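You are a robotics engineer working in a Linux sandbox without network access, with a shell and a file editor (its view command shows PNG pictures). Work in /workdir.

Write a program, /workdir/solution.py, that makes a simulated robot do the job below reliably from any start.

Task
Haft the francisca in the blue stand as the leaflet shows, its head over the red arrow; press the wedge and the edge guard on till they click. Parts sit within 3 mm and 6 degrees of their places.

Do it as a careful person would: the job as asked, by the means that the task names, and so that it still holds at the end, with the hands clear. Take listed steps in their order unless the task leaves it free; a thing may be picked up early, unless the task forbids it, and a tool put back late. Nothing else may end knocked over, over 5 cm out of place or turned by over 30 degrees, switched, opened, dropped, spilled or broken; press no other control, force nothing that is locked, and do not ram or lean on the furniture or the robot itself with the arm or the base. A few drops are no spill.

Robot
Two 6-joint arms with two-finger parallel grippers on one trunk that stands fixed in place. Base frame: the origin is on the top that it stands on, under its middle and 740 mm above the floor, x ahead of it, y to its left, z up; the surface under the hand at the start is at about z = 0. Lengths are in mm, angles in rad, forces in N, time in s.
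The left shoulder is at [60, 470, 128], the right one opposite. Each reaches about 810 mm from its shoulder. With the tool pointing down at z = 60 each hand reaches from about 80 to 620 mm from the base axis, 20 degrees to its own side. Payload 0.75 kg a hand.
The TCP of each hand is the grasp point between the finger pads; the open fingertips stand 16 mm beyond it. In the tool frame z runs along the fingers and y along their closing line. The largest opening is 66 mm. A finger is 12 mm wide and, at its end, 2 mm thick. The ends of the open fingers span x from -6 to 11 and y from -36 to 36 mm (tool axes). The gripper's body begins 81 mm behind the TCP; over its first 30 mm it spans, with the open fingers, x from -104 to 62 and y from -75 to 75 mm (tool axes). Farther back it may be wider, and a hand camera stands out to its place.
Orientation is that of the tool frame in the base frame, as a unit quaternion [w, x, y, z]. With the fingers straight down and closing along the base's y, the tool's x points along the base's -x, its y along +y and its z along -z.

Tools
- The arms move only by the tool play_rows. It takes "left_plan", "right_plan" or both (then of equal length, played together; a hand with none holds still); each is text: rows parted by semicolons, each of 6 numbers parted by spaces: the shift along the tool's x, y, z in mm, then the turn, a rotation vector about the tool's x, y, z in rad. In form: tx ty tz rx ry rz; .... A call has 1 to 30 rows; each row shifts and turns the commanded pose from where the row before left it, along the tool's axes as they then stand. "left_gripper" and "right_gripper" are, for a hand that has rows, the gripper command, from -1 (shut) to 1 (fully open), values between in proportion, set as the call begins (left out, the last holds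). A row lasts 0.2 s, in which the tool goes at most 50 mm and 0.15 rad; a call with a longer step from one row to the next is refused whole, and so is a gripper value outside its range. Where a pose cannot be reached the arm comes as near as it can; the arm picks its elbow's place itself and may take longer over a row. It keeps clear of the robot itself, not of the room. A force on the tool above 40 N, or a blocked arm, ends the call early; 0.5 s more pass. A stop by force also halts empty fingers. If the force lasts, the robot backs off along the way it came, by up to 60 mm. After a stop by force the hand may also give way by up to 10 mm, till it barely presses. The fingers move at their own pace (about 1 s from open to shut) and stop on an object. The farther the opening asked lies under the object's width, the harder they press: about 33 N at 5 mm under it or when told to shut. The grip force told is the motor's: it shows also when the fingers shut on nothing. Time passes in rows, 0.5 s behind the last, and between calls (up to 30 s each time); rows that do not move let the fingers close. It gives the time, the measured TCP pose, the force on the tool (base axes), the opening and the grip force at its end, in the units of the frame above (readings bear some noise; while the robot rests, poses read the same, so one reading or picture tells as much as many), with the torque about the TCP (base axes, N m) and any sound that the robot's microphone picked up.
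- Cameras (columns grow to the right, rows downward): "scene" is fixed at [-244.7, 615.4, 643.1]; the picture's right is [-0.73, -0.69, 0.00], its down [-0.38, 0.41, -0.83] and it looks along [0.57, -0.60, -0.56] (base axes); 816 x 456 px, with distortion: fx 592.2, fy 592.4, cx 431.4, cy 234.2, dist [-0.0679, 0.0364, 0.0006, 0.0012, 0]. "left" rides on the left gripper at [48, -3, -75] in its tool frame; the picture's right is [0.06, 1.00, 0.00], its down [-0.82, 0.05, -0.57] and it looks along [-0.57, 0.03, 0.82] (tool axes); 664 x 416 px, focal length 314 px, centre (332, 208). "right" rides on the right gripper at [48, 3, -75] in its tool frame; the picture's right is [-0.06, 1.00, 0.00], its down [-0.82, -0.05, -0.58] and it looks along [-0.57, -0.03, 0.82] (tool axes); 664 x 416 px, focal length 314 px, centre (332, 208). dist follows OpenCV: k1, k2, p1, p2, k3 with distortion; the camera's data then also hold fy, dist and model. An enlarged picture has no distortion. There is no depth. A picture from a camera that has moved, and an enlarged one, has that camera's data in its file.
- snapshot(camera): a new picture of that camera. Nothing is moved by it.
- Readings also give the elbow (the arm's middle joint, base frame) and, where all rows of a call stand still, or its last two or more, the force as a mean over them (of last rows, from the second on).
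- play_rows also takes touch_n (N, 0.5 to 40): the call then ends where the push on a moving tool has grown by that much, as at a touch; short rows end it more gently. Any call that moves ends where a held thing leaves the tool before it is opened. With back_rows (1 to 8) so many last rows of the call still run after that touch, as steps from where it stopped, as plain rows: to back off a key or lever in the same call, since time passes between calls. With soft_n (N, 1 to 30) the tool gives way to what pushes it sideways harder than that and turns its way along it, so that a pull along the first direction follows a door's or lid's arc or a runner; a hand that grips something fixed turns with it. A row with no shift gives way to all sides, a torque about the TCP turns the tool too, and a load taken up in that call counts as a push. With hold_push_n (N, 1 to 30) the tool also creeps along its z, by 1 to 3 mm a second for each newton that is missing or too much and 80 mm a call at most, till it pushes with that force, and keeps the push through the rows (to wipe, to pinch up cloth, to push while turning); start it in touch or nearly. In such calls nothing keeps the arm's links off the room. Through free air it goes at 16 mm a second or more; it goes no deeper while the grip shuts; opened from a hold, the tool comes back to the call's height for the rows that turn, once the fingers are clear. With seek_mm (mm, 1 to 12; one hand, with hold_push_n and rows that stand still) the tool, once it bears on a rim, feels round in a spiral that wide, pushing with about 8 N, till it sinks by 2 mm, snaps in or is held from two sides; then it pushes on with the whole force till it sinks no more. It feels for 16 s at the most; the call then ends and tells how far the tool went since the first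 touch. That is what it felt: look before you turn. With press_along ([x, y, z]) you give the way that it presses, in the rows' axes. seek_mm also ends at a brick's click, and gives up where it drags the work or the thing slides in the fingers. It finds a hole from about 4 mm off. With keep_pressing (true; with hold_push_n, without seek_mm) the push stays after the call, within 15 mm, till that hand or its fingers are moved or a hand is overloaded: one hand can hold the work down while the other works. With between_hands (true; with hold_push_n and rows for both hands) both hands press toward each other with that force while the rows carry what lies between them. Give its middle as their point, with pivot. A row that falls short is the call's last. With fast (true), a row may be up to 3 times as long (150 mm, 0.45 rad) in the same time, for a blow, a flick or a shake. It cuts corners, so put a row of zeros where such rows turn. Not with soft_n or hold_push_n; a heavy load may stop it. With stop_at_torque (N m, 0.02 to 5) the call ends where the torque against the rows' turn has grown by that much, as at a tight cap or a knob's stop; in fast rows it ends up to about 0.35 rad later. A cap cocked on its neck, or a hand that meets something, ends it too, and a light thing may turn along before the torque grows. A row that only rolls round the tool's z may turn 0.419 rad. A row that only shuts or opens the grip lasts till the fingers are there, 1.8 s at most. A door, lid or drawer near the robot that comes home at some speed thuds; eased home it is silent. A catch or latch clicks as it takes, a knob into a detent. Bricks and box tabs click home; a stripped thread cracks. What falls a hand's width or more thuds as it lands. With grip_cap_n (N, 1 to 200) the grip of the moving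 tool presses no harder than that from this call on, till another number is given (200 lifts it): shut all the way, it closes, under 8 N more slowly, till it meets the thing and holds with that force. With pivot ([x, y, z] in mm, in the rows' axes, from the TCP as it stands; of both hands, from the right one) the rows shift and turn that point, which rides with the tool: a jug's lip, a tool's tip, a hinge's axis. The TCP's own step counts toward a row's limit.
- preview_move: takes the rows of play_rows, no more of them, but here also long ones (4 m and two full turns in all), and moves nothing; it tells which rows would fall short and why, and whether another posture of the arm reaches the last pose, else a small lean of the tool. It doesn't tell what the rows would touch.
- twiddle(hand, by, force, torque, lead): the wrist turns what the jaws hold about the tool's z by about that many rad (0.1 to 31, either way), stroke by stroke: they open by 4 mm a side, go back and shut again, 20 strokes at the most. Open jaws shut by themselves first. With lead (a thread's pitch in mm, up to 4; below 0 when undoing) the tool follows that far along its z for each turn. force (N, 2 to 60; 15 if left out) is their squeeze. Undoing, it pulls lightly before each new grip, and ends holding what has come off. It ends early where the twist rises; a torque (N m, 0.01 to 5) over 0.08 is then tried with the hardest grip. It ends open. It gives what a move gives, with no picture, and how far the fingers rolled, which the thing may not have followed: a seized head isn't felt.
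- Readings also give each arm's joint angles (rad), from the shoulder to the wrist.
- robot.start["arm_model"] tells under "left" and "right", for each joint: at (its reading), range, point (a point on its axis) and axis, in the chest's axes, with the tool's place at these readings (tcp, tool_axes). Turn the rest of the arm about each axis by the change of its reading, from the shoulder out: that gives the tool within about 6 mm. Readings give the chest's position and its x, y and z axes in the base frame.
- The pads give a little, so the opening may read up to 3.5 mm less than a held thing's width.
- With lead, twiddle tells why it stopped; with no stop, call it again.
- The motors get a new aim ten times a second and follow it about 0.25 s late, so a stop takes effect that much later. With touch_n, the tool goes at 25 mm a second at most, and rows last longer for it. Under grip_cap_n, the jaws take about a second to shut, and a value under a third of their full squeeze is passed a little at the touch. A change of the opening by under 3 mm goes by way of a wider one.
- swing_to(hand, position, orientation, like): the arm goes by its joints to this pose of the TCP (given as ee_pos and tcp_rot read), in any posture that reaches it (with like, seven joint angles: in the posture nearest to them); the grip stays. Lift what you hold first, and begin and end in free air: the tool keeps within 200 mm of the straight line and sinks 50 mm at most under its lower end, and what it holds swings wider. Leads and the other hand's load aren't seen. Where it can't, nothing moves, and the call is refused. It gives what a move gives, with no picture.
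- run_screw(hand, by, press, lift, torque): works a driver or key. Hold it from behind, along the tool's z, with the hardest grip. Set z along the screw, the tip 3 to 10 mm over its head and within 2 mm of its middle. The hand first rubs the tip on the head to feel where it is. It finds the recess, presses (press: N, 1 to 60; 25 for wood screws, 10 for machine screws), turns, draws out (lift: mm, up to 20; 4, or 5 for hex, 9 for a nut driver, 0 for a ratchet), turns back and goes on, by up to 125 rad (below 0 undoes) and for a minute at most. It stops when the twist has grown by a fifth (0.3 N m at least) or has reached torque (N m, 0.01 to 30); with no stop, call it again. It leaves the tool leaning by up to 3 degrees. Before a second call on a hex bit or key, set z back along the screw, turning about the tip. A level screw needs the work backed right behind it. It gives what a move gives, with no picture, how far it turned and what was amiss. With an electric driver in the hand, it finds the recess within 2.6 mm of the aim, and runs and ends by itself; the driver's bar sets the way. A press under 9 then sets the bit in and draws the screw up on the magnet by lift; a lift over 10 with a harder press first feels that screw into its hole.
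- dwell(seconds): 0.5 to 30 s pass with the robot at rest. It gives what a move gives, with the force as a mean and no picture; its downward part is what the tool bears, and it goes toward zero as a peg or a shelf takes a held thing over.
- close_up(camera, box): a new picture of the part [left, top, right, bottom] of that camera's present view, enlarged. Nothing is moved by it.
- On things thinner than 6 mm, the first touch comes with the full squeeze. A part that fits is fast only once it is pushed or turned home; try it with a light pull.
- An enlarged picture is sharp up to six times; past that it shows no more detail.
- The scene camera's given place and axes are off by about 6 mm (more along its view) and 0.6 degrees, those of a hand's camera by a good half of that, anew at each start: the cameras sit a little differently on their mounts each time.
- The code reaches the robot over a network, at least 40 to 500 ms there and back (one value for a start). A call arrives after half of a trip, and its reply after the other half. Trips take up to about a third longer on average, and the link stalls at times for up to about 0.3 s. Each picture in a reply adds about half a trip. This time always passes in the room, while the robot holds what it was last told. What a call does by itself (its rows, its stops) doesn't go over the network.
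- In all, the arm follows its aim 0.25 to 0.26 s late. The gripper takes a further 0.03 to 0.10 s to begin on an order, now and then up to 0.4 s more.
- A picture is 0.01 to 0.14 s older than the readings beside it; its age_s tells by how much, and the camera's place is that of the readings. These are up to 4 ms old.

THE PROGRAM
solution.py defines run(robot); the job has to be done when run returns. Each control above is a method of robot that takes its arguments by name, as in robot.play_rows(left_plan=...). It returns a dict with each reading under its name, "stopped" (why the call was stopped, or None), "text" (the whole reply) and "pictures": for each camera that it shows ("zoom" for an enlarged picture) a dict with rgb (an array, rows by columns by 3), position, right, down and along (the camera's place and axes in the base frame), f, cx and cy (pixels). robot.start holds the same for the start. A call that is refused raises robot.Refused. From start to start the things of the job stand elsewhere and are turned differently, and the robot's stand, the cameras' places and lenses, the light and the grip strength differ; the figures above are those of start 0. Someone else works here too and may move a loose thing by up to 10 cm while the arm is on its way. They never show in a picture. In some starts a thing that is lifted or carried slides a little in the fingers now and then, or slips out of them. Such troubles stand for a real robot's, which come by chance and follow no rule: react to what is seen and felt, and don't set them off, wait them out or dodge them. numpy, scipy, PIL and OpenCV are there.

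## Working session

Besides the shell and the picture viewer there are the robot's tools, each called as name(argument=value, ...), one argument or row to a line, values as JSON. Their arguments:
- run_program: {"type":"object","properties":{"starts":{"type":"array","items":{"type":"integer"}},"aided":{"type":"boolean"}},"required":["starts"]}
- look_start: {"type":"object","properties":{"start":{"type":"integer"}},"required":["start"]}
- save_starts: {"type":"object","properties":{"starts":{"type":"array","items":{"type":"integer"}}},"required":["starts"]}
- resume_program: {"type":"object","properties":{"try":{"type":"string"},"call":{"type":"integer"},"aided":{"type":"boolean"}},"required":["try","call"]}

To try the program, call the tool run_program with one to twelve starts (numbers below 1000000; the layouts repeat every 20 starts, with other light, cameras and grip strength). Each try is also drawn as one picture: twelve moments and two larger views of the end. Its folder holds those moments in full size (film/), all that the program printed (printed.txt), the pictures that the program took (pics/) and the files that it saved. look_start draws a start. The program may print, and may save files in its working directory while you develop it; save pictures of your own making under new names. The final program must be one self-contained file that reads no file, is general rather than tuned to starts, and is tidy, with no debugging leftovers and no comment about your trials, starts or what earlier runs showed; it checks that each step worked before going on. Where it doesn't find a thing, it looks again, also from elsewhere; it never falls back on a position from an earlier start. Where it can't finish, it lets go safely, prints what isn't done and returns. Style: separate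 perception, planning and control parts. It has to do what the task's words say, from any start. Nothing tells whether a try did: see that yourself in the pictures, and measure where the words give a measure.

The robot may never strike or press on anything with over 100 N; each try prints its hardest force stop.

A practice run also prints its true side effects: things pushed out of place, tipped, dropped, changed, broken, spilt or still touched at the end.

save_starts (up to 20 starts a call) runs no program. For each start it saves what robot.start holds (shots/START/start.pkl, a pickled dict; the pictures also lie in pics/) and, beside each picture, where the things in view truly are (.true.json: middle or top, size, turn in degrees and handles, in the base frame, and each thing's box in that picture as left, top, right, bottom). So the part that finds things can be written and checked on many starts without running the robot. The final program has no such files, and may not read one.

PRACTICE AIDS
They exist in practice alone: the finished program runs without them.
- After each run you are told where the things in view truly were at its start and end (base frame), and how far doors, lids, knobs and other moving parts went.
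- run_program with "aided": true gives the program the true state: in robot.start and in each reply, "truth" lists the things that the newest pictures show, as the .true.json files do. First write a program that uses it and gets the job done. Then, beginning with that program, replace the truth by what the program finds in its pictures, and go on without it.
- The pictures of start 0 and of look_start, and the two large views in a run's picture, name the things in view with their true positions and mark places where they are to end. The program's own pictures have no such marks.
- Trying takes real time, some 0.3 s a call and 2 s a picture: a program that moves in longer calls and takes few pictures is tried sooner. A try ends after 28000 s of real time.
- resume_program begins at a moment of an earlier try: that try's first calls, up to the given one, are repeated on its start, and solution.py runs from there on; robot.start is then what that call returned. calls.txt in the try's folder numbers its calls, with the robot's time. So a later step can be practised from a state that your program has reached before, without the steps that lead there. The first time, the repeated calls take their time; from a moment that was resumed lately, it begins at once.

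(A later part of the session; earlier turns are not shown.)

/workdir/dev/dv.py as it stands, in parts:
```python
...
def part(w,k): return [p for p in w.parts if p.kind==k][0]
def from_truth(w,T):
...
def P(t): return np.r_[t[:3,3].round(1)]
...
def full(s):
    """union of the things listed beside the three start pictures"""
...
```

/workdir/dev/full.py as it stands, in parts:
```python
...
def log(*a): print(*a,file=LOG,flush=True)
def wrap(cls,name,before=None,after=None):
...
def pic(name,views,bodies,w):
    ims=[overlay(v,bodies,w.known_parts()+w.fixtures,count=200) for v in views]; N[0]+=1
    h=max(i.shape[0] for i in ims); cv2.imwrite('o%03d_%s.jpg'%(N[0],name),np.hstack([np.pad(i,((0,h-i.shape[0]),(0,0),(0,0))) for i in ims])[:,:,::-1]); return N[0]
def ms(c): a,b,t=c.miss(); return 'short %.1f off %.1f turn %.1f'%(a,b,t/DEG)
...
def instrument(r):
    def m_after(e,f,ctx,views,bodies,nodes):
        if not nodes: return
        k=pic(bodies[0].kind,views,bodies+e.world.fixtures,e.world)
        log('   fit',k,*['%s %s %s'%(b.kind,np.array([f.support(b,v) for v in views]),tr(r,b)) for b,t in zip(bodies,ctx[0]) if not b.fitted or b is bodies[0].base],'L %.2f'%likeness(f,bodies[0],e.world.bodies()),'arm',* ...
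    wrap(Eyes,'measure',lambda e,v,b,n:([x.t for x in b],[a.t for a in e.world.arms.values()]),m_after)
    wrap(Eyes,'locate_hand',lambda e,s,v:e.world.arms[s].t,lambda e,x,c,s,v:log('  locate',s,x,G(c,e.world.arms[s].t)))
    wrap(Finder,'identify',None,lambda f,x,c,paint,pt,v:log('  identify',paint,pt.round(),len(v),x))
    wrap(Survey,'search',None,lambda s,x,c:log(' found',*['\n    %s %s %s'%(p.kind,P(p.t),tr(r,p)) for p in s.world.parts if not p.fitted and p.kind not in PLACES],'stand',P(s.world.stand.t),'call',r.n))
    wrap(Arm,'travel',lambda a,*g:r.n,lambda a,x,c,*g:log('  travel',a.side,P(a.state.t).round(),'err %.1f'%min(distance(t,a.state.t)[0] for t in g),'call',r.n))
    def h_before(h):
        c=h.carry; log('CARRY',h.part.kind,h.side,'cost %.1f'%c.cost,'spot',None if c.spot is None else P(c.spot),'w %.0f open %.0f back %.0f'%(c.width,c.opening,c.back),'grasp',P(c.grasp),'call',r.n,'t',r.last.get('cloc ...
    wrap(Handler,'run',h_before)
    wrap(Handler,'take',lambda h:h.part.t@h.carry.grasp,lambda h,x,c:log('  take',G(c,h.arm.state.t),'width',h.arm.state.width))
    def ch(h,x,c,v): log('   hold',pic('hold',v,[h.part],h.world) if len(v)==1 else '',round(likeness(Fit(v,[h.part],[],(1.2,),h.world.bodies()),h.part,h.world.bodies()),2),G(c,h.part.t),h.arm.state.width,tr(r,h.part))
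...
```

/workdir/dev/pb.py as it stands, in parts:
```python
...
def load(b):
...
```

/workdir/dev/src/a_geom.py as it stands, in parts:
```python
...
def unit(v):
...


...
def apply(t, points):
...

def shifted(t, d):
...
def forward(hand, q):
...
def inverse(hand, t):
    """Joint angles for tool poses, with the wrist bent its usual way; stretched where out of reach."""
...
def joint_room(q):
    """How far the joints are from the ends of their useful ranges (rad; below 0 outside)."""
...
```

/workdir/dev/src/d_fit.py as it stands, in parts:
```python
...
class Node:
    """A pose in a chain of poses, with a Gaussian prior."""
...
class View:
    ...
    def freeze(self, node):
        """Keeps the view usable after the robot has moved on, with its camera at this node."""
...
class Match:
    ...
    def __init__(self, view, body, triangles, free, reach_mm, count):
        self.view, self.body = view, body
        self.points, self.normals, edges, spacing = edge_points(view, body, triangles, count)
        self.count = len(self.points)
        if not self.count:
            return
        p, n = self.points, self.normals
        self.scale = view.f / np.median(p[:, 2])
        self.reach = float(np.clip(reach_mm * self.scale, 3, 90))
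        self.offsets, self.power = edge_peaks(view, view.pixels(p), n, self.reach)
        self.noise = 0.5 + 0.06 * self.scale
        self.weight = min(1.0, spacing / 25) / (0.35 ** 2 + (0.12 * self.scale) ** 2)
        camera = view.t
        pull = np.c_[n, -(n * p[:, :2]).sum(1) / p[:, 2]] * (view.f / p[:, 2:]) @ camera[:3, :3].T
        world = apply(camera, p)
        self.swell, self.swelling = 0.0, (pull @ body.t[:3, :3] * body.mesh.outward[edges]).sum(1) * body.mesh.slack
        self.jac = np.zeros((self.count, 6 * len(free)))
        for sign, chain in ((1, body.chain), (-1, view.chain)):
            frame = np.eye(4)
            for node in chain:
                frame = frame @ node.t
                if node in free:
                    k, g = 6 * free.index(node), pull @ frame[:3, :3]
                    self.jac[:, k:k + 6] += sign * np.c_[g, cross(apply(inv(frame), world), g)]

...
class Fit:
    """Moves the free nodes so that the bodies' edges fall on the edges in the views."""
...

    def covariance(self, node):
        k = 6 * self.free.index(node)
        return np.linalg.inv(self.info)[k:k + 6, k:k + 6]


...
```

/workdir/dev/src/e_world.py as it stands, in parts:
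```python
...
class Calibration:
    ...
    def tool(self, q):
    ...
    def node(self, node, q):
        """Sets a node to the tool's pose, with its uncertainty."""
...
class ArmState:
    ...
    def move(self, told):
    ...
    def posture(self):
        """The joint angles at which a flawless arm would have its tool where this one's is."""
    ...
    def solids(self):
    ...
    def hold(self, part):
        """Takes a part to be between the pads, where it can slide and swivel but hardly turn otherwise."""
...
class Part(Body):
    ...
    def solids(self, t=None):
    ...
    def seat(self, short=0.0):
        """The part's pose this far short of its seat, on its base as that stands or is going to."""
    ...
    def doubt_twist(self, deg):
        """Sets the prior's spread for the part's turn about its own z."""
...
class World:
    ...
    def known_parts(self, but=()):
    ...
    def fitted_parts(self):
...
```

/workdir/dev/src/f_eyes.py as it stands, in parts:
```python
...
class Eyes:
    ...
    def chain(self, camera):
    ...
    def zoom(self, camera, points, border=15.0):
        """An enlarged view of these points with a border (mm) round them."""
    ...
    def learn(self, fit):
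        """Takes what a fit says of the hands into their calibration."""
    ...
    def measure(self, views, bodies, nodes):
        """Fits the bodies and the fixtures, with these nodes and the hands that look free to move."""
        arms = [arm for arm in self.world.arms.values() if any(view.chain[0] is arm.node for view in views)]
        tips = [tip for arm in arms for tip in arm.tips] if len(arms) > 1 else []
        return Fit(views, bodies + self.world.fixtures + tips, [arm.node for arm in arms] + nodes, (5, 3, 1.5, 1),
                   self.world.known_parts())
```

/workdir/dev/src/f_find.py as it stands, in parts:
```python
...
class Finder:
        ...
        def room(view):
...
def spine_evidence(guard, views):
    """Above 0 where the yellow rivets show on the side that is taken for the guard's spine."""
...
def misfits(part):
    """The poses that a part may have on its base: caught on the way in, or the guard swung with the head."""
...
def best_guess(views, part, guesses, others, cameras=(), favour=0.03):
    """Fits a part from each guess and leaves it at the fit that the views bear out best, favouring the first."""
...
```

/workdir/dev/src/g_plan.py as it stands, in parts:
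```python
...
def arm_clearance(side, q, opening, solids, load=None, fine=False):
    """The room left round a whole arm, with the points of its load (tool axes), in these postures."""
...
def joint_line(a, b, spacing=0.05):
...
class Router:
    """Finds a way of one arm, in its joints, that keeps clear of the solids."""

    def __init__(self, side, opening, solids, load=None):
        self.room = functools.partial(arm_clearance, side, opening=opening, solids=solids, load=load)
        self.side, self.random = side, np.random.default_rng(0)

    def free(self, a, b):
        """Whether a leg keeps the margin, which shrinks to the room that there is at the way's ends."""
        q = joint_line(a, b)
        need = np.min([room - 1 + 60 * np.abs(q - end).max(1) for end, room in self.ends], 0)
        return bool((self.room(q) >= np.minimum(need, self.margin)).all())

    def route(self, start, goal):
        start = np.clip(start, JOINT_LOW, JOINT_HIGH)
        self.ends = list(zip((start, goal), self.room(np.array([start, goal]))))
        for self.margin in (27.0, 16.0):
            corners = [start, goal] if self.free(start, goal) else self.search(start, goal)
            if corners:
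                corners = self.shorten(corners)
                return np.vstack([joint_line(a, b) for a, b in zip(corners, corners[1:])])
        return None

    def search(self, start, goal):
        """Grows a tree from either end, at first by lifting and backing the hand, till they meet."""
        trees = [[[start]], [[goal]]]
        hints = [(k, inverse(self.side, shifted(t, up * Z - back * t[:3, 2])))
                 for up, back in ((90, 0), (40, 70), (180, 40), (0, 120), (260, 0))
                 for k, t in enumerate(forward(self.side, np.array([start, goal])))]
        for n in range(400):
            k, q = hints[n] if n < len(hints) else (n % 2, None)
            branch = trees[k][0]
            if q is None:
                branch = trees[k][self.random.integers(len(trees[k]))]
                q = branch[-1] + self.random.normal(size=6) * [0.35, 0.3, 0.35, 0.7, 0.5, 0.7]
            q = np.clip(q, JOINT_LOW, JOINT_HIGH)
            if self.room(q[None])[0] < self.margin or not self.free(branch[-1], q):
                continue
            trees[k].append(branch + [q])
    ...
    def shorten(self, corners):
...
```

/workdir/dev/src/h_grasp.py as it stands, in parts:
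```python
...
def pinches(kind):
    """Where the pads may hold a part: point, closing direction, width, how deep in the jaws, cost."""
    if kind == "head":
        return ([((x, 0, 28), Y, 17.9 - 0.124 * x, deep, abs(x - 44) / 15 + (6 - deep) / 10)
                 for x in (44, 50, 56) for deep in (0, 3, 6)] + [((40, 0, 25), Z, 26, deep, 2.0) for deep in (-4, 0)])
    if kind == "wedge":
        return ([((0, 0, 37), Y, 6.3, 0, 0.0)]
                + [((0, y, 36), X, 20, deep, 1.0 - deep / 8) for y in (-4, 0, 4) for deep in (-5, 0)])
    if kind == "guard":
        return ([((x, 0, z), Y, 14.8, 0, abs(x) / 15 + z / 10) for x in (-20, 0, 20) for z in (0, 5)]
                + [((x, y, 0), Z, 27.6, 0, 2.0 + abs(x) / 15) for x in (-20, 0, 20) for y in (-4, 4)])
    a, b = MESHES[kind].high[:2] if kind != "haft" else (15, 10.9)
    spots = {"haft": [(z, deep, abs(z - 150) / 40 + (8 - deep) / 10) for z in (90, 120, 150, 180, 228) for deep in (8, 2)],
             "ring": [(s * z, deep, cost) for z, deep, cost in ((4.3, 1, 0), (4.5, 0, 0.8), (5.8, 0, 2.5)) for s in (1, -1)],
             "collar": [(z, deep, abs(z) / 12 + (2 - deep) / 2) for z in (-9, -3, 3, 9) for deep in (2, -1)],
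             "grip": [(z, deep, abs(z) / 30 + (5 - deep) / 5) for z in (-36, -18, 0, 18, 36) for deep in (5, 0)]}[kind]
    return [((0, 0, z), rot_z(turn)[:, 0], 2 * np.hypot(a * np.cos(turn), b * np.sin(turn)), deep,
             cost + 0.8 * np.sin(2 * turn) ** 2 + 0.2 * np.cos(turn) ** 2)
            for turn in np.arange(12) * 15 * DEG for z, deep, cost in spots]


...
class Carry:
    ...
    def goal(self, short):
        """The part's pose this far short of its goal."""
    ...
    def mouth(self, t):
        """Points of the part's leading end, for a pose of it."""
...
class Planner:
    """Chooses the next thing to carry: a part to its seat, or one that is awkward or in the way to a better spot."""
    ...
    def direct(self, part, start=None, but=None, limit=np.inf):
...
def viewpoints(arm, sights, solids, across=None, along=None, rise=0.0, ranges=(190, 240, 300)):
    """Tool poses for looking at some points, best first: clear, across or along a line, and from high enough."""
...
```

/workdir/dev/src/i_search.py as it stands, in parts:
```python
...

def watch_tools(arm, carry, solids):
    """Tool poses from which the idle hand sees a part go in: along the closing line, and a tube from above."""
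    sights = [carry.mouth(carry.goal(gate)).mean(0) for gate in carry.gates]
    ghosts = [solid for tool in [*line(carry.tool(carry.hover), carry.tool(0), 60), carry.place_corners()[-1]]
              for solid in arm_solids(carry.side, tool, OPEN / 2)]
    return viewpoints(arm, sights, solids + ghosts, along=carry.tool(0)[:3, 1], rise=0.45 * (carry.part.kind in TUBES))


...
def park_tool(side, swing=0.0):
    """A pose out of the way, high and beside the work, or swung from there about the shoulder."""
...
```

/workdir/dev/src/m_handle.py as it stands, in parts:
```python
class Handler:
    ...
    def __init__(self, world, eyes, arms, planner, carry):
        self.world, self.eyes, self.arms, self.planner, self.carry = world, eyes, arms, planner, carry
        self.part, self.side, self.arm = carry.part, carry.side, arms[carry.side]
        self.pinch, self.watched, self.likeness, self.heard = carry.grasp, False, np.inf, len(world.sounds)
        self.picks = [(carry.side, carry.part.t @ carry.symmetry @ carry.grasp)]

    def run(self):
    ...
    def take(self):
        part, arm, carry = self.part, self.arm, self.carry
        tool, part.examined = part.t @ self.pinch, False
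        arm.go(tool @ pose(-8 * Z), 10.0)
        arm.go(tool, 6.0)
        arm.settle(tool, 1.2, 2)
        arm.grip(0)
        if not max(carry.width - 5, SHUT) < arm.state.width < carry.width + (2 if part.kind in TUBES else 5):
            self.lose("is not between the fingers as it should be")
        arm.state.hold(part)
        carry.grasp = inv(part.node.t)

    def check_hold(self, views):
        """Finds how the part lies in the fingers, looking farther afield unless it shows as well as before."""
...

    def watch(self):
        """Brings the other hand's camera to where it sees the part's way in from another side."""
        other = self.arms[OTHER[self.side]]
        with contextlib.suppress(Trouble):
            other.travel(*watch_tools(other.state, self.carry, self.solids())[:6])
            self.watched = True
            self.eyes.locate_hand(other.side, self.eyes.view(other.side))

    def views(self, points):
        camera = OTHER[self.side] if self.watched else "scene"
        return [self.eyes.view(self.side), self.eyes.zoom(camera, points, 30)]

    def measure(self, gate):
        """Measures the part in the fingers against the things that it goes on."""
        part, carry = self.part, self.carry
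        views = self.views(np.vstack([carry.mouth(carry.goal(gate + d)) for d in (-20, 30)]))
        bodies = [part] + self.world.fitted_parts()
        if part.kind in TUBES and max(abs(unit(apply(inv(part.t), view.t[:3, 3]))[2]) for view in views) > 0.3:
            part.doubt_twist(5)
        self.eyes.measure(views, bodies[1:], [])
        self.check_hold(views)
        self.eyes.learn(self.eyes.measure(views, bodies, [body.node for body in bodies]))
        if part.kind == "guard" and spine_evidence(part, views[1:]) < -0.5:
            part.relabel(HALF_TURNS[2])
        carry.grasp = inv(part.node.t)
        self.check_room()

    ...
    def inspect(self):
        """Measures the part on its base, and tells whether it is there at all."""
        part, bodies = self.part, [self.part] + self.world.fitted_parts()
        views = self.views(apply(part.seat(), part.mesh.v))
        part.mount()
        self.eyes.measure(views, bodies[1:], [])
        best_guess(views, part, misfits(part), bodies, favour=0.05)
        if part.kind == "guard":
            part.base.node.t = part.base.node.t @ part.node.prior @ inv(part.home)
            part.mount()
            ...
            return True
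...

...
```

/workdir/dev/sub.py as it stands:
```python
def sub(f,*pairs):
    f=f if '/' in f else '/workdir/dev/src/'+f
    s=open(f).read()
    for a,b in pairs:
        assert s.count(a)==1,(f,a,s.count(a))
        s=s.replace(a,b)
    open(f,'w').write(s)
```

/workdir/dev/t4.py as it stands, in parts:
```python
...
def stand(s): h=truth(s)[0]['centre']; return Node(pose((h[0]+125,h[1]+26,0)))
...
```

View /workdir/pics/a.png

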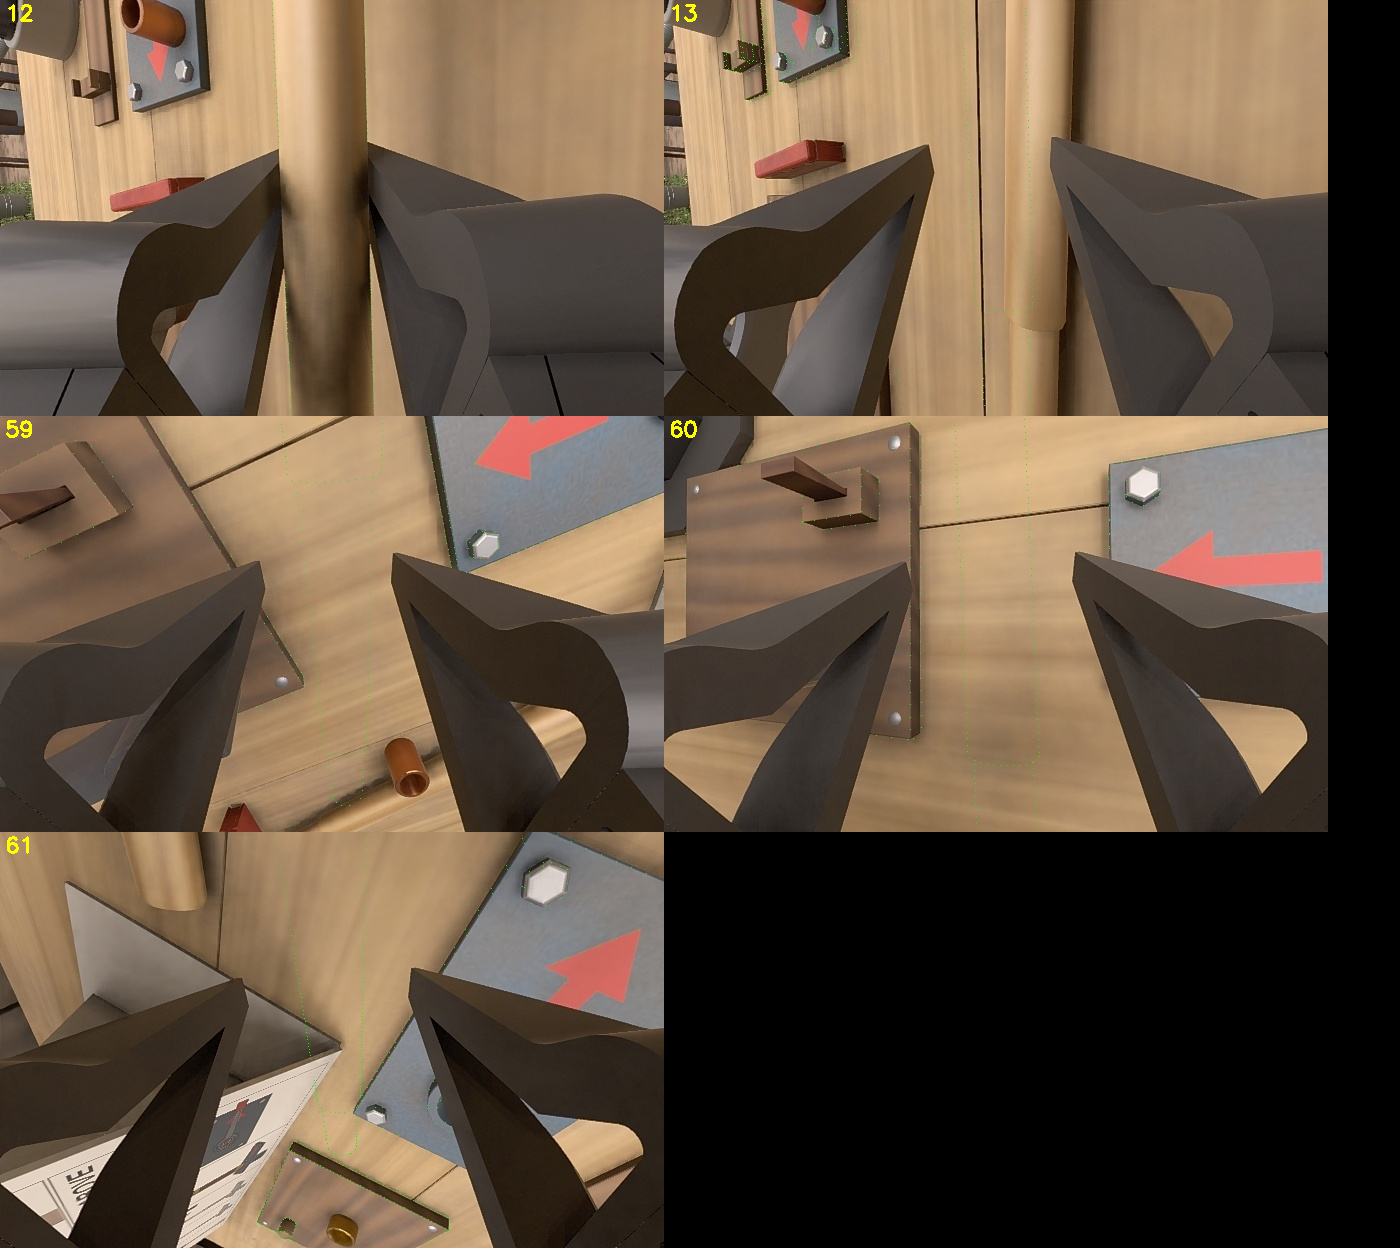

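```bash
cd /workdir/dev; cat lib.py | head -20; tail -42 ../runs/033_start66/dev.txt | cut -c1-150; cat > t60.py <<'E'
from dv import *
k,n,w,samples,prep,arms,lens=pickle.load(open('../runs/033_start66/state04.pkl','rb'))
a=w.arms['left']; print(a.t.round(2),a.posture.round(2),a.width,joint_room(a.posture))
sol=w.solids()+w.arms['right'].solids()
print(arm_clearance('left',a.posture[None],a.width,sol))
for back in (0,10,20,40,60,90):
  for up in (0,30,60,100,150):
    t=shifted(a.t,up*Z-back*a.t[:3,2]); q=inverse('left',t)
    print(back,up,round(float(joint_room(q)),2),arm_clearance('left',q[None],a.width,sol).round(1),end=' | ')
  print()
E
python3 t60.py
```

```text
"""dev loader: executes the source parts in one namespace"""
import glob,os,json,pickle,sys
_d=os.path.dirname(os.path.abspath(__file__))
for _f in sorted(glob.glob(os.environ.get('SRC',_d+'/src')+'/*.py')):
    exec(compile(open(_f).read(),_f,'exec'),globals())
np.set_printoptions(suppress=True,precision=2,linewidth=200)
def loadpic(f):
    c=json.load(open(f.replace('.png','.json'))); c={k:np.array(v) if isinstance(v,list) else v for k,v in c.items()}
    c['rgb']=cv2.imread(f)[:,:,::-1].copy(); return c
def campose(c):
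    u,_,vt=np.linalg.svd(np.c_[c['right'],c['down'],c['along']]); return pose(c['position'],u@vt)
def overlay(view,bodies,others=(),up=1,gamma=0.7,count=900):
    im=(255*(view.rgb/255.)**gamma).astype(np.uint8)
    im=cv2.resize(im,None,fx=up,fy=up,interpolation=cv2.INTER_CUBIC)
    tri=view.triangles(dict.fromkeys([*bodies,*others,*view.blockers]))
    for b in bodies:
        if not view.may_show(b): continue
        p=edge_points(view,b,tri,count)[0]
        for u,v in (view.pixels(p)+.5)*up-.5: im[int(round(v)),int(round(u))]=(0,255,0) 
    return im
  measure gate 230.0 short 242.1 off 3.3 turn 1.2 lean 0
  aligned 5 short 235.3 off 0.5 turn 0.4
  LOOSE short 232.1 off 1.8 turn 2.1 -> False short 231.8 off 1.3 turn 1.4
  advance 218.0 False short 231.8 off 1.3 turn 1.4 [  1.4 -10.    4.4]
   hold  0.93 [-0.   0.   0.3 -0.4  0.  -1.2] 35.5 E[-0.2  1.1  0.3] y-4 t1/1
   fit 22 grip [0.71 0.66] E[-0.5  1.4  0.3] y-3 t1/1 haft [0.   0.62] E[-0.1  5.5 -0.8] y1 t1/0 L 0.93 arm 0.8/0.1 0.2/0.0
  measure gate 230.0 short 244.1 off 1.9 turn 1.0 lean 0
  aligned 4 short 238.4 off 0.5 turn 0.3
  LOOSE short 231.6 off 1.0 turn 2.0 -> False short 231.4 off 1.9 turn 1.6
  advance 218.0 False short 231.4 off 1.9 turn 1.6 [  1.5 -10.1   3.3]
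   hold  0.9 [-0.1 -0.3  0.2 -0.6  0.  -0.8] 35.5 E[-0.6  0.8  1. ] y-4 t1/1
   fit 23 grip [0.68 0.66] E[-0.8  1.   0.8] y-4 t1/1 haft [0.   0.62] E[-0.2  4.6 -0.5] y1 t1/0 L 0.92 arm 0.3/0.1 0.2/0.0
  measure gate 230.0 short 242.3 off 1.2 turn 1.0 lean 0
  aligned 4 short 240.0 off 1.0 turn 0.2
  advance 218.0 True short 219.4 off 0.9 turn 0.3 [ 1.4 -1.2  2.8]
  advance 175.5 True short 176.7 off 1.3 turn 0.4 [ 0.3 -1.9  2.8]
   hold  0.96 [ 0.  -0.2 -0.1 -0.3  0.1  2.2] 35.5 E[-0.4  2.3  1.2] y-1 t1/1
   fit 24 grip [0.7  0.72] E[0.4 2.2 0.8] y-0 t1/1 haft [0.   0.58] E[ 0.4  3.5 -1.2] y1 t1/0 L 0.96 arm 1.0/0.2 1.4/0.2
  measure gate 153.5 short 169.0 off 1.1 turn 2.6 lean 0
  aligned 4 short 162.3 off 0.9 turn 0.4
  LOOSE short 155.2 off 2.1 turn 1.9 -> True short 145.1 off 0.5 turn 0.3
  advance 141.5 True short 145.1 off 0.5 turn 0.3 [  1.9 -11.8  -3.1]
  advance 7 True short 6.5 off 1.2 turn 0.4 [-1.   8.9  4.5]
  press 3 short 1.7 off 2.6 turn 1.2 [-3.3 14.  10.5] []
   fit 25 grip [0.87 0.72] E[-1.   4.5 -1.6] y-5 t1/0 haft [0.3 0.5] E[-0.4  5.8 -2.2] y1 t1/0 L 1.13 arm 1.7/0.4 1.6/0.2
  inspect True short 0.5 off 1.0 turn 3.0 twists [ 0.5 -0.5 -2.3]
STATE 4 call 223
CARRY ring left cost 3.5 spot None w 30 open 52 back 50 grasp [-3.1  0.8 12.6] call 223 t None
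  travel right [ 229. -403.  327.] err 4.2 call 224
  !! TROUBLE the left arm finds no clear way call 225
STATE 5 call 225
CARRY ring left cost 3.8 spot None w 37 open 59 back 50 grasp [-0.8 -3.1 12.6] call 225 t 628.1
  !! TROUBLE the left arm finds no clear way call 226
STATE 6 call 226
CARRY ring left cost 4.0 spot None w 30 open 52 back 50 grasp [-3.1 -0.8 12.6] call 226 t 659.5
  !! TROUBLE the left arm finds no clear way call 227
STATE 7 call 227
CARRY ring right cost 4.0 spot None w 32 open 54 back 50 grasp [ 2.8  1.6 12.6] call 227 t 690.8
  !! TROUBLE the left arm finds no clear way call 227
  !! TROUBLE the left arm finds no clear way call 227
  !! TROUBLE the left arm finds no clear way call 227
  !! TROUBLE the left arm finds no clear way call 227
[[  0.04   0.24   0.97 282.75]
 [ -0.02   0.97  -0.24 -11.04]
 [ -1.    -0.01   0.04  87.8 ]
 [  0.     0.     0.     1.  ]] [ 1.5   0.73  1.73 -1.84  1.41  2.49] 47.2 0.35545110134061897
[8.05]
0 0 0.36 [8.1] | 0 30 0.42 [8.5] | 0 60 0.48 [9.2] | 0 100 0.58 [8.5] | 0 150 0.7 [10.] | 
10 0 0.35 [3.3] | 10 30 0.41 [3.2] | 10 60 0.48 [12.2] | 10 100 0.58 [16.6] | 10 150 0.67 [18.3] | 
20 0 0.35 [-6.6] | 20 30 0.41 [-5.5] | 20 60 0.48 [9.6] | 20 100 0.58 [25.6] | 20 150 0.65 [27.5] | 
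40 0 0.34 [-24.4] | 40 30 0.4 [-7.] | 40 60 0.47 [2.7] | 40 100 0.57 [16.4] | 40 150 0.61 [30.] | 
60 0 0.33 [-23.2] | 60 30 0.4 [-12.] | 60 60 0.47 [-8.5] | 60 100 0.56 [1.3] | 60 150 0.56 [17.3] | 
90 0 0.32 [-18.3] | 90 30 0.39 [-13.6] | 90 60 0.46 [-2.5] | 90 100 0.49 [0.9] | 90 150 0.49 [3.8] | 
```

```bash
cd /workdir/dev; python3 - <<'E'
from sub import sub
sub('h_grasp.py',("""    return [((0, 0, z), rot_z(turn)[:, 0], 2 * np.hypot(a * np.cos(turn), b * np.sin(turn)), deep,
             cost + 0.8 * np.sin(2 * turn) ** 2 + 0.2 * np.cos(turn) ** 2)
""","""    rolling = {"haft": 8.0, "ring": 0.0}.get(kind, 3.0)
    return [((0, 0, z), rot_z(turn)[:, 0], 2 * np.hypot(a * np.cos(turn), b * np.sin(turn)), deep,
             cost + rolling * np.sin(2 * turn) ** 6 + 0.8 * np.sin(2 * turn) ** 2 + 0.2 * np.cos(turn) ** 2)
"""))
sub('g_plan.py',("""    def route(self, start, goal):
        start = np.clip(start, JOINT_LOW, JOINT_HIGH)
        self.ends = list(zip((start, goal), self.room(np.array([start, goal]))))
        for self.margin in (27.0, 16.0):
            corners = [start, goal] if self.free(start, goal) else self.search(start, goal)
            if corners:
                corners = self.shorten(corners)
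                return np.vstack([joint_line(a, b) for a, b in zip(corners, corners[1:])])
        return None
""","""    def route(self, start, goal):
        start = np.clip(start, JOINT_LOW, JOINT_HIGH)
        for self.margin, legs in ((self.MARGIN, 0), (16.0, 0), (16.0, 3)):
            out, into = self.way_out(start, legs), self.way_out(goal, legs)[::-1]
            a, b = out[-1], into[0]
            self.ends = list(zip((a, b), self.room(np.array([a, b]))))
            corners = [a, b] if self.free(a, b) else self.search(a, b)
            if corners:
                corners = out[:-1] + self.shorten(corners) + into[1:]
                return np.vstack([joint_line(a, b) for a, b in zip(corners, corners[1:])])
        return None

    def way_out(self, q, legs):
        \"\"\"Postures that lead from a tight spot to more room, in straight legs that lose hardly any.\"\"\"
        path = [q]
        for _ in range(legs):
            ways = inverse(self.side, shifted(forward(self.side, path[-1]), self.SHIFTS))
            rooms = self.room(ways.reshape(-1, 6)).reshape(ways.shape[:2])
            able = np.minimum.accumulate(rooms, 1) > rooms[:, :1] - 1.5
            able &= np.maximum.accumulate(np.abs(np.diff(ways, axis=1, prepend=ways[:, :1])).max(2), 1) < 0.22
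            merit = np.where(able, np.minimum(rooms, self.MARGIN), -np.inf) - 0.05 * np.arange(rooms.shape[1])
            k, steps = np.unravel_index(merit.argmax(), merit.shape)
            path += list(ways[k, 1:steps + 1])
        return path
"""),
("""    \"\"\"Finds a way of one arm, in its joints, that keeps clear of the solids.\"\"\"

""","""    \"\"\"Finds a way of one arm, in its joints, that keeps clear of the solids.\"\"\"

    MARGIN = 27.0
    SHIFTS = np.array([np.outer(np.arange(0, 161, 10), unit(d)) for d in itertools.product((-1, 0, 1), repeat=3) if any(d)])

"""))
E
cat > t60.py <<'E'
from dv import *
k,n,w,samples,prep,arms,lens=pickle.load(open('../runs/033_start66/state04.pkl','rb'))
a=w.arms['left']
sol=w.solids()+w.arms['right'].solids()
r=Router('left',a.width,sol); t0=time.time(); q=r.route(a.posture,inverse('left',park_tool('left'))); print(time.time()-t0)
print(forward('left',q)[:,:3,3].round()[::2].T, r.room(q).round()[::2])
E
python3 t60.py; (python3 t30.py 0 1 2 3 4 5 6 7 8 9 > /tmp/a.txt &  python3 t30.py 10 11 12 13 14 15 16 17 18 19 > /tmp/b.txt; wait); cat /tmp/a.txt /tmp/b.txt
```

```text
7.4757080078125
[[283. 283. 283. 283. 283. 283. 283. 283. 283. 283. 325. 354. 369. 372. 365. 350. 331. 308. 284. 258. 230.]
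 [-11.  -4.   3.  10.  17.  24.  31.  38.  46.  53. 105. 161. 217. 267. 311. 345. 371. 388. 398. 401. 400.]
 [ 88.  95. 102. 109. 116. 123. 130. 137. 144. 151. 181. 203. 220. 233. 243. 252. 262. 274. 290. 308. 330.]] [ 8.  9.  7.  7.  7.  9. 13. 18. 24. 29. 30. 30. 30. 30. 30. 30. 30. 30. 29. 27. 30.]
0 17 |
1 31 ring>[140 140   7] l 2.9; ring>[140  40   7] r 3.7; |
2 17 |
3 16 |
4 21 collar>[ 440 -260   14] r 0.2; ring>[ 40 140   7] l 3.7; |
5 12 |
6 20 grip>[ 500 -440   45] r 1.2; |
7 19 ring>[ 340 -160    7] l 4.9; |
8 14 |; ring l 5.1
9 15 |
10 24 |
11 17 grip>[ 60 160  45] l 0.4; |
12 17 |; ring l 4.6
13 14 |
14 11 |
15 15 |
16 38 guard>[ 400 -200   13] r 0.0; grip>[ 40 200  45] l 2.4; |
17 13 |
18 10 |
19 12 guard>[ 120 -140   49] r 3.6; |
```

```bash
cd /workdir/dev; cat > t61.py <<'E'
from dv import *
for s in range(20):
    st=pickle.load(open(f'../shots/{s%20}/start.pkl','rb')); w=World(st,st['pictures']); from_truth(w,full(s)); pl=Planner(w)
    c=pl.direct(w.parts[0])
    print(s,w.stand.t[:2,3].round(),c and (c.side,round(c.cost,1),round(c.width,1),c.opening.round(),c.back,P(c.grasp)))
k,n,w,*_=pickle.load(open('../runs/033_start47/state02.pkl','rb')); pl=Planner(w); c=pl.direct(w.parts[0]); print(c.side,c.cost,c.width,c.opening,c.back,P(c.grasp))
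E
python3 t61.py
```

```text
0 [315. -20.] ('right', np.float64(1.1), np.float64(29.5), np.float64(52.0), 50.0, array([ -1.8,  -6.7, 149.2]))
1 [365.  30.] ('left', np.float64(0.8), np.float64(30.0), np.float64(52.0), 50.0, array([ -0. ,  -6. , 153.5]))
2 [315.  80.] ('left', np.float64(0.8), np.float64(30.0), np.float64(52.0), 50.0, array([ -0. ,  -5.1, 154.7]))
3 [265. -20.] ('right', np.float64(2.2), np.float64(29.5), np.float64(52.0), 28.0, array([ -1.8,  -6.7, 149.2]))
4 [265.  30.] ('left', np.float64(1.1), np.float64(29.5), np.float64(52.0), 50.0, array([ -1.3,  -5. , 154.7]))
5 [365.  30.] ('left', np.float64(0.8), np.float64(30.0), np.float64(52.0), 50.0, array([ -0. ,  -6. , 153.5]))
6 [315. -20.] ('right', np.float64(1.1), np.float64(29.5), np.float64(52.0), 50.0, array([ -1.8,  -6.7, 149.2]))
7 [215. -20.] ('right', np.float64(4.0), np.float64(29.5), np.float64(41.0), 50.0, array([  0.8,  -2.9, 156.3]))
8 [215. -20.] ('right', np.float64(1.7), np.float64(29.5), np.float64(52.0), 50.0, array([  1.8,   6.7, 149.2]))
9 [265.  30.] ('left', np.float64(1.1), np.float64(29.5), np.float64(52.0), 50.0, array([ -1.3,  -5. , 154.7]))
10 [215. -20.] ('right', np.float64(1.7), np.float64(29.5), np.float64(52.0), 50.0, array([  1.8,   6.7, 149.2]))
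11 [315.  80.] ('left', np.float64(0.8), np.float64(30.0), np.float64(52.0), 50.0, array([ -0. ,  -4.1, 155.6]))
12 [265.  30.] ('left', np.float64(1.1), np.float64(29.5), np.float64(52.0), 50.0, array([ -1.3,  -5. , 154.7]))
13 [315. -20.] ('right', np.float64(1.1), np.float64(29.5), np.float64(52.0), 50.0, array([ -1.8,  -6.7, 149.2]))
14 [365. -20.] ('left', np.float64(0.8), np.float64(30.0), np.float64(52.0), 50.0, array([ -0. ,  -6. , 153.5]))
15 [265.  80.] ('left', np.float64(1.1), np.float64(29.5), np.float64(52.0), 50.0, array([ -1.3,  -5. , 154.7]))
16 [215. -20.] ('right', np.float64(1.7), np.float64(29.5), np.float64(52.0), 50.0, array([  1.8,   6.7, 149.2]))
17 [315.  80.] ('left', np.float64(0.8), np.float64(30.0), np.float64(52.0), 50.0, array([ -0. ,  -5.1, 154.7]))
18 [315.  30.] ('left', np.float64(0.8), np.float64(30.0), np.float64(52.0), 50.0, array([ -0. ,  -5.1, 154.7]))
19 [365.  80.] ('left', np.float64(0.8), np.float64(30.0), np.float64(52.0), 50.0, array([ -0. ,  -6. , 153.5]))
right 3.9909209149171367 29.5219659788392 40.521965978839205 50.0 [  0.8  -2.9 156.3]
```

```bash
cd /workdir/dev; python3 - <<'E'
from sub import sub
sub('d_fit.py',("""        self.scale = view.f / np.median(p[:, 2])
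""","""        self.scale = view.f / np.median(p[:, 2])
        self.lengths = spacing * p[:, 2] / view.f
"""),
("""    def covariance(self, node):""","""    def found(self, view, bodies, point, radius):
        \"\"\"The length of these bodies' edges near a point that a view bears out.\"\"\"
        return sum((m.support * m.lengths)[np.linalg.norm(apply(view.t, m.points) - point, axis=1) < radius].sum()
                   for m in self.matches if m.view is view and m.body in bodies)

    def covariance(self, node):"""))
sub('f_eyes.py',("""        \"\"\"Fits the bodies and the fixtures, with these nodes and the hands that look free to move.\"\"\"
        arms = [arm for arm in self.world.arms.values() if any(view.chain[0] is arm.node for view in views)]
        tips = [tip for arm in arms for tip in arm.tips] if len(arms) > 1 else []
        return Fit(views, bodies + self.world.fixtures + tips, [arm.node for arm in arms] + nodes, (5, 3, 1.5, 1),
                   self.world.known_parts())
""","""        \"\"\"Fits the bodies, the fixtures and the first view's fingers, with these nodes and the cameras free to move.\"\"\"
        cameras = list(dict.fromkeys(view.chain[0] for view in views))
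        tips = [tip for arm in self.world.arms.values() if arm.node is cameras[0] and views[1:] for tip in arm.tips]
        return Fit(views, bodies + self.world.fixtures + tips, cameras + nodes, (5, 3, 1.5, 1), self.world.known_parts())


def blind_line(fit, views, part, bases, point, way):
    \"\"\"The line, across a part's way in, along which the views do not tell how it stands to its bases; else None.\"\"\"
    info, flat = 0.02 * np.eye(3), np.eye(3) - np.outer(way, way)
    for view in views:
        if min(fit.found(view, [part], point, 120), fit.found(view, bases, point, 70)) > 25:
            sight = unit(point - view.t[:3, 3])
            info += np.eye(3) - np.outer(sight, sight)
    spreads, lines = np.linalg.eigh(flat @ np.linalg.inv(info) @ flat)
    return lines[:, -1] if spreads[-1] > 5 else None
"""))
sub('i_search.py',("""def watch_tools(arm, carry, solids):
    \"\"\"Tool poses from which the idle hand sees a part go in: along the closing line, and a tube from above.\"\"\"
""","""def watch_tools(arm, carry, solids, across=None):
    \"\"\"Tool poses from which the idle hand sees a part go in: along the closing line unless across another one.\"\"\"
"""),
("""    return viewpoints(arm, sights, solids + ghosts, along=carry.tool(0)[:3, 1], rise=0.45 * (carry.part.kind in TUBES))
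""","""    along = carry.tool(0)[:3, 1] if across is None else None
    return viewpoints(arm, sights, solids + ghosts, across, along, rise=0.45 * (carry.part.kind in TUBES))
"""))
sub('m_handle.py',("""    def watch(self):
""","""    def watch(self, across=None):
"""),
("watch_tools(other.state, self.carry, self.solids())[:6]","watch_tools(other.state, self.carry, self.solids(), across)[:6]"),
("""        camera = OTHER[self.side] if self.watched else "scene"
        return [self.eyes.view(self.side), self.eyes.zoom(camera, points, 30)]
""","""        \"\"\"The hand's own view, and enlarged ones of these points from the watching hand and the scene camera.\"\"\"
        cameras = [OTHER[self.side]] * self.watched + ["scene"]
        return [self.eyes.view(self.side)] + [self.eyes.zoom(camera, points, 30) for camera in cameras]
"""),
("""        part, carry = self.part, self.carry
        views = self.views(np.vstack([carry.mouth(carry.goal(gate + d)) for d in (-20, 30)]))
        bodies = [part] + self.world.fitted_parts()
        if part.kind in TUBES and max(abs(unit(apply(inv(part.t), view.t[:3, 3]))[2]) for view in views) > 0.3:
            part.doubt_twist(5)
        self.eyes.measure(views, bodies[1:], [])
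        self.check_hold(views)
        self.eyes.learn(self.eyes.measure(views, bodies, [body.node for body in bodies]))
        if part.kind == "guard" and spine_evidence(part, views[1:]) < -0.5:
""","""        part, carry, bases = self.part, self.carry, self.world.fitted_parts()
        points = np.vstack([carry.mouth(carry.goal(gate + d)) for d in (-20, 30)])
        views, nodes = self.views(points), [body.node for body in [part] + bases]
        if part.kind in OVALS and self.first_width - self.arm.state.width > 1.2:
            part.doubt_twist(15)
        elif part.kind in TUBES:
            part.doubt_twist(3.5)
        self.eyes.measure(views, bases, [])
        self.check_hold(views[:2])
        fit = self.eyes.measure(views, [part] + bases, nodes)
        blind = blind_line(fit, views, part, bases + self.world.fixtures, points.mean(0), carry.out)
        if blind is not None and self.watched:
            views[1].freeze(Node(views[1].t, 1.5, 0.3))
            self.watch(blind)
            views.append(self.eyes.zoom(OTHER[self.side], points, 30))
            self.eyes.measure(views, bases, [])
            fit = self.eyes.measure(views, [part] + bases, nodes)
        self.eyes.learn(fit)
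        if part.kind == "guard" and spine_evidence(part, views[1:2]) < -0.5:
"""),
("""        arm.state.hold(part)
        carry.grasp = inv(part.node.t)
""","""        arm.state.hold(part)
        carry.grasp, self.first_width = inv(part.node.t), arm.state.width
"""),
("""        self.picks = [(carry.side, carry.part.t @ carry.symmetry @ carry.grasp)]
""","""        self.picks, self.first_width = [(carry.side, carry.part.t @ carry.symmetry @ carry.grasp)], carry.width
"""),
("""        views = self.views(apply(part.seat(), part.mesh.v))
""","""        views = self.views(apply(part.seat(), part.mesh.v[part.mesh.v[:, 2] < 100]))
"""),
("best_guess(views, part, misfits(part), bodies, favour=0.05)","best_guess(views, part, misfits(part), bodies, favour=0.12 if part.kind == \"haft\" else 0.05)"),
)
sub('/workdir/dev/full.py',("""    wrap(Eyes,'locate_hand'""","""    bl0=lib.blind_line
    def bl(fit,views,part,bases,point,way):
        x=bl0(fit,views,part,bases,point,way); log('   blind',x,[(round(fit.found(v,[part],point,120)),round(fit.found(v,bases,point,70))) for v in views]); return x
    lib.blind_line=bl
    wrap(Eyes,'locate_hand'"""),
("""    h=max(i.shape[0] for i in ims); cv2.imwrite('o%03d_%s.jpg'%(N[0],name),np.hstack([np.pad(i,((0,h-i.shape[0]),(0,0),(0,0))) for i in ims])[:,:,::-1]); return N[0]""",
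"""    ims=[cv2.resize(i,(664,416),interpolation=cv2.INTER_AREA) for i in ims]
    if len(ims)>2: ims=[np.vstack([a,b]) for a,b in zip(ims[:2],ims[2:]+[0*ims[0]])]
    cv2.imwrite('o%03d_%s.jpg'%(N[0],name),np.hstack(ims)[:,:,::-1]); return N[0]"""))
E
grep -n "STATE\|CARRY" ../runs/033_start66/dev.txt | cut -c1-100 | head; grep -n "STATE\|CARRY" ../runs/033_start56/dev.txt | cut -c1-100; ls resume.txt; cat /workdir/solution.py
```

```text
1:STATE 1 call 3
31:CARRY haft right cost 1.0 spot None w 30 open 52 back 50 grasp [ -1.8  -6.7 149.2] call 41 t None
59:STATE 2 call 91
60:CARRY ring right cost 2.2 spot None w 29 open 51 back 50 grasp [ 3.8 -0.  11.1] call 91 t None
88:STATE 3 call 132
89:CARRY grip left cost 4.2 spot None w 37 open 59 back 28 grasp [-2.1 -7.7  3.5] call 132 t None
138:STATE 4 call 223
139:CARRY ring left cost 3.5 spot None w 30 open 52 back 50 grasp [-3.1  0.8 12.6] call 223 t None
142:STATE 5 call 225
143:CARRY ring left cost 3.8 spot None w 37 open 59 back 50 grasp [-0.8 -3.1 12.6] call 225 t 628.1
1:STATE 1 call 3
32:CARRY haft right cost 1.8 spot None w 30 open 52 back 50 grasp [  1.8   6.7 149.2] call 43 t None
56:STATE 2 call 85
57:CARRY ring left cost 5.4 spot None w 29 open 51 back 50 grasp [-3.5  0.  11.3] call 85 t None
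61:STATE 3 call 90
62:CARRY guard right cost 0.0 spot [ 400.  -200.    13.4] w 15 open 37 back 50 grasp [2.1 0.  8.5] c
73:STATE 4 call 111
74:CARRY ring right cost 3.7 spot None w 30 open 52 back 50 grasp [ 3.4  0.9 11.3] call 111 t None
98:STATE 5 call 145
99:CARRY grip left cost 2.7 spot [ 40. 180.  45.] w 37 open 59 back 50 grasp [-1.2 -4.5 25.4] call 1
112:STATE 6 call 171
113:CARRY grip left cost 1.3 spot None w 36 open 58 back 50 grasp [-0.3 -0.5  4.6] call 171 t None
187:STATE 7 call 318
188:CARRY grip left cost 1.6 spot None w 34 open 56 back 50 grasp [-0.4  0.4  4.6] call 318 t None
223:STATE 8 call 376
224:CARRY ring left cost 3.5 spot None w 29 open 51 back 50 grasp [-3.2  0.  12.6] call 376 t None
254:STATE 9 call 419
255:CARRY collar right cost 2.3 spot None w 33 open 55 back 50 grasp [ 2.3 -8.7  6.5] call 419 t Non
276:STATE 10 call 452
277:CARRY head right cost 0.0 spot None w 12 open 34 back 50 grasp [40.9  0.  30.6] call 452 t None
296:STATE 11 call 482
297:CARRY wedge right cost 1.2 spot None w 20 open 42 back 50 grasp [-0.  -4.1 39.2] call 482 t None
315:STATE 12 call 511
316:CARRY guard right cost 0.0 spot None w 15 open 37 back 50 grasp [3.5 0.  8. ] call 511 t None
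import sys
sys.path.insert(0,'/workdir/dev')
def run(robot):
    import full
    full.main(robot)ls: cannot access 'resume.txt': No such file or directory
```

```bash
cd /workdir/dev; python3 - <<'E'
from sub import sub
sub('m_handle.py',("""            views[1].freeze(Node(views[1].t, 1.5, 0.3))
            self.watch(blind)
""","""            views[1:] = [view.freeze(Node(view.t, 1.5, 0.3)) for view in views[1:]]
            self.watch(blind)
"""))
E
rm -f resume.txt; python3 -c "import lib"
```

```text
(no output)
```

run_program(
  starts=[86,67],
  aided=true,
)

```text
start 86: the program ran to its end; ended at 899 s after 400 calls; force stops 0; side effects: none; picture: runs/034_start86/film.png
truly, at the start (base frame, mm): short hickory haft middle [195.0, -46.0, 25.0], turned 0.0 degrees; brass grip ring middle [322.0, -76.0, 15.0], turned 121.0 degrees; leather grip middle [428.0, 16.0, 15.0], turned 99.0 degrees; brass grip ring middle [268.0, 78.0, 7.0], turned 1.0 degrees; copper collar middle [63.0, 89.0, 14.0], turned 4.0 degrees; blunt francisca head middle [350.0, -324.0, 73.0], turned 91.0 degrees; walnut wedge middle [264.0, -275.0, 32.0], turned -90.0 degrees; red leather edge guard middle [483.0, -117.0, 14.0], turned -74.0 degrees; leaflet middle [545.0, 307.0, 133.0], turned -95.0 degrees
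truly, at the end (base frame, mm): short hickory haft middle [315.0, -22.0, 112.0], turned 90.0 degrees; brass grip ring middle [315.0, -20.0, 31.0], turned 90.0 degrees; leather grip middle [315.0, -22.0, 83.0], turned -90.0 degrees; brass grip ring middle [315.0, -23.0, 135.0], turned -91.0 degrees; copper collar middle [315.0, -24.0, 205.0], turned 90.0 degrees; blunt francisca head middle [315.0, -74.0, 257.0], turned 93.0 degrees; walnut wedge middle [315.0, -25.0, 265.0], turned -90.0 degrees; red leather edge guard middle [316.0, -141.0, 254.0], turned -84.0 degrees; leaflet middle [545.0, 307.0, 133.0], turned -95.0 degrees
Trouble: the grip is not where it was thought to be
The francisca is hafted.
calls 400 real 1143 cpu 230

start 67: the program ran to its end; ended at 592 s after 244 calls; force stops 0; side effects: none; picture: runs/034_start67/film.png
truly, at the start (base frame, mm): short hickory haft middle [95.0, -46.0, 25.0], turned 0.0 degrees; brass grip ring middle [88.0, 324.0, 7.0], turned -33.0 degrees; leather grip middle [63.0, 252.0, 45.0], turned -164.0 degrees; brass grip ring middle [213.0, 202.0, 17.0], turned 115.0 degrees; copper collar middle [238.0, -89.0, 22.0], turned 146.0 degrees; blunt francisca head middle [250.0, -324.0, 73.0], turned 91.0 degrees; walnut wedge middle [164.0, -275.0, 32.0], turned -90.0 degrees; red leather edge guard middle [204.0, -207.0, 14.0], turned 6.0 degrees; leaflet middle [410.0, 190.0, 133.0], turned -97.0 degrees
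truly, at the end (base frame, mm): short hickory haft middle [215.0, -20.0, 112.0], turned -90.0 degrees; brass grip ring middle [120.0, 364.0, 7.0], turned -35.0 degrees; leather grip middle [215.0, -21.0, 83.0], turned -89.0 degrees; brass grip ring middle [215.0, -20.0, 31.0], turned 89.0 degrees; copper collar middle [340.0, -162.0, 14.0], turned -1.0 degrees; blunt francisca head middle [250.0, -324.0, 73.0], turned 91.0 degrees; walnut wedge middle [164.0, -275.0, 32.0], turned -90.0 degrees; red leather edge guard middle [204.0, -207.0, 14.0], turned 6.0 degrees; leaflet middle [410.0, 190.0, 133.0], turned -97.0 degrees
Trouble: the ring is not where it was thought to be
Trouble: the right arm was stopped: out of reach
Trouble: no hand can take the ring from where it lies
Trouble: no hand can take the ring from where it lies
Trouble: no hand can take the ring from where it lies
Trouble: no hand can take the ring from where it lies
Not done: ring, collar, head, wedge, guard
calls 244 real 789 cpu 212
```

```bash
cd /workdir/dev; cut -c1-175 ../runs/034_start67/dev.txt | sed -n '/CARRY grip/,$p' | grep -v "^  locate\|^    " | head -90
```

```text
CARRY grip left cost 1.5 spot None w 30 open 52 back 50 grasp [-0.5  0.1  4.6] call 177 t None
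  travel right [ 229. -399.  329.] err 1.6 call 179
  travel left [ 59. 249. 147.] err 1.6 call 182
   fit 25 grip [0.74] E[-3.7  1.7  0.1] y0 t0/0 L 0.99 arm 0.4/0.3
STATE 8 call 183
CARRY grip left cost 1.2 spot None w 30 open 52 back 50 grasp [-0.5  0.1  4.6] call 183 t None
  travel left [101. 253.  79.] err 1.8 call 186
   fit 26 grip [0.8] E[-3.6  1.9  0. ] y0 t0/0 L 1.10 arm 0.2/0.1
   fit 27 grip [0.68] E[-1.6  1.7  0.5] y0 t0/0 L 0.96 arm 0.7/0.1
  take [-0.1 -0.4  0.4 -0.1 -0.1 -0. ] width 28.2
   hold 28 0.91 [ 1.2 -0.6 -1.3  0.2 -0.2 -0.1] 28.2 E[-3.3  1.1 -0.2] y2 t0/0
  travel left [214. -16. 349.] err 0.6 call 196
  travel right [290. -63. 286.] err 1.1 call 197
   hold  0.97 [-0.1 -0.1 -0.1 -0.1 -0.   0.1] 28.2 E[-1.1  3.1  0.2] y2 t0/0
   fit 29 grip [0.68 0.69 0.81] E[-0.5  3.3  0.4] y0 t1/0 haft [0.   0.63 0.51] E[-1.6  2.8  1.2] y0 t0/0 L 1.01 arm 0.8/0.1 0.7/0.1
   blind None [(153, 0), (85, 145), (190, 78)]
  measure gate 230.0 short 246.2 off 1.9 turn 1.4 lean 0
  aligned 7 short 241.7 off 0.7 turn 0.1
  advance 218.0 True short 218.3 off 0.7 turn 0.2 [ 6.2 -9.8  3.1]
  advance 175.5 True short 177.4 off 0.4 turn 0.2 [-0.7 -1.9  4.9]
   hold  0.98 [0.1 0.  0.1 0.1 0.5 1.5] 28.2 E[-1.   2.4  0.9] y1 t0/0
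   fit 30 grip [0.66 0.68 0.8 ] E[-0.9  2.7 -0.6] y0 t0/0 haft [0.24 0.7  0.71] E[-1.7  2.9 -0.7] y1 t0/0 L 0.98 arm 1.3/0.3 2.0/0.3
   blind None [(150, 1), (81, 114), (190, 26)]
  measure gate 153.5 short 170.1 off 2.5 turn 0.3 lean 0
  aligned 5 short 163.1 off 0.6 turn 0.4
  advance 141.5 True short 141.8 off 1.1 turn 0.2 [ 1.5 -1.6  4.6]
  advance 7 True short 8.3 off 0.1 turn 0.1 [ 0.9 -1.7  3.4]
  press 2 short 0.1 off 2.4 turn 0.6 [ 0.3 -1.2  6.5] []
   fit 31 grip [0.79 0.55 0.66] E[-1.6  2.8  0.2] y-1 t0/0 haft [0.71 0.63 0.44] E[-1.6  2.4 -1.1] y1 t0/0 L 0.79 arm 0.5/0.1 1.0/0.2
  inspect True short 1.3 off 0.7 turn 1.0 twists [ 0.1 -1.2 -1. ]
STATE 9 call 226
  !! TROUBLE no hand can take the ring from where it lies call 226
STATE 10 call 226
  travel left [230. 401. 331.] err 1.3 call 227
  travel right [ 230. -400.  332.] err 1.5 call 229
  travel left [231. 394. 176.] err 0.4 call 231
  identify 6 [113. 365.   6.] 2 True
 found 
  !! TROUBLE no hand can take the ring from where it lies call 233
STATE 11 call 233
  travel left [230. 400. 330.] err 0.5 call 234
  travel left [231. 394. 177.] err 1.3 call 236
  identify 6 [113. 365.   6.] 2 True
 found 
  !! TROUBLE no hand can take the ring from where it lies call 238
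STATE 12 call 238
  travel left [230. 400. 330.] err 0.3 call 239
  travel left [231. 394. 176.] err 0.9 call 241
  identify 6 [113. 365.   6.] 2 True
 found 
  !! TROUBLE no hand can take the ring from where it lies call 243
  travel left [230. 401. 331.] err 1.3 call 244
```

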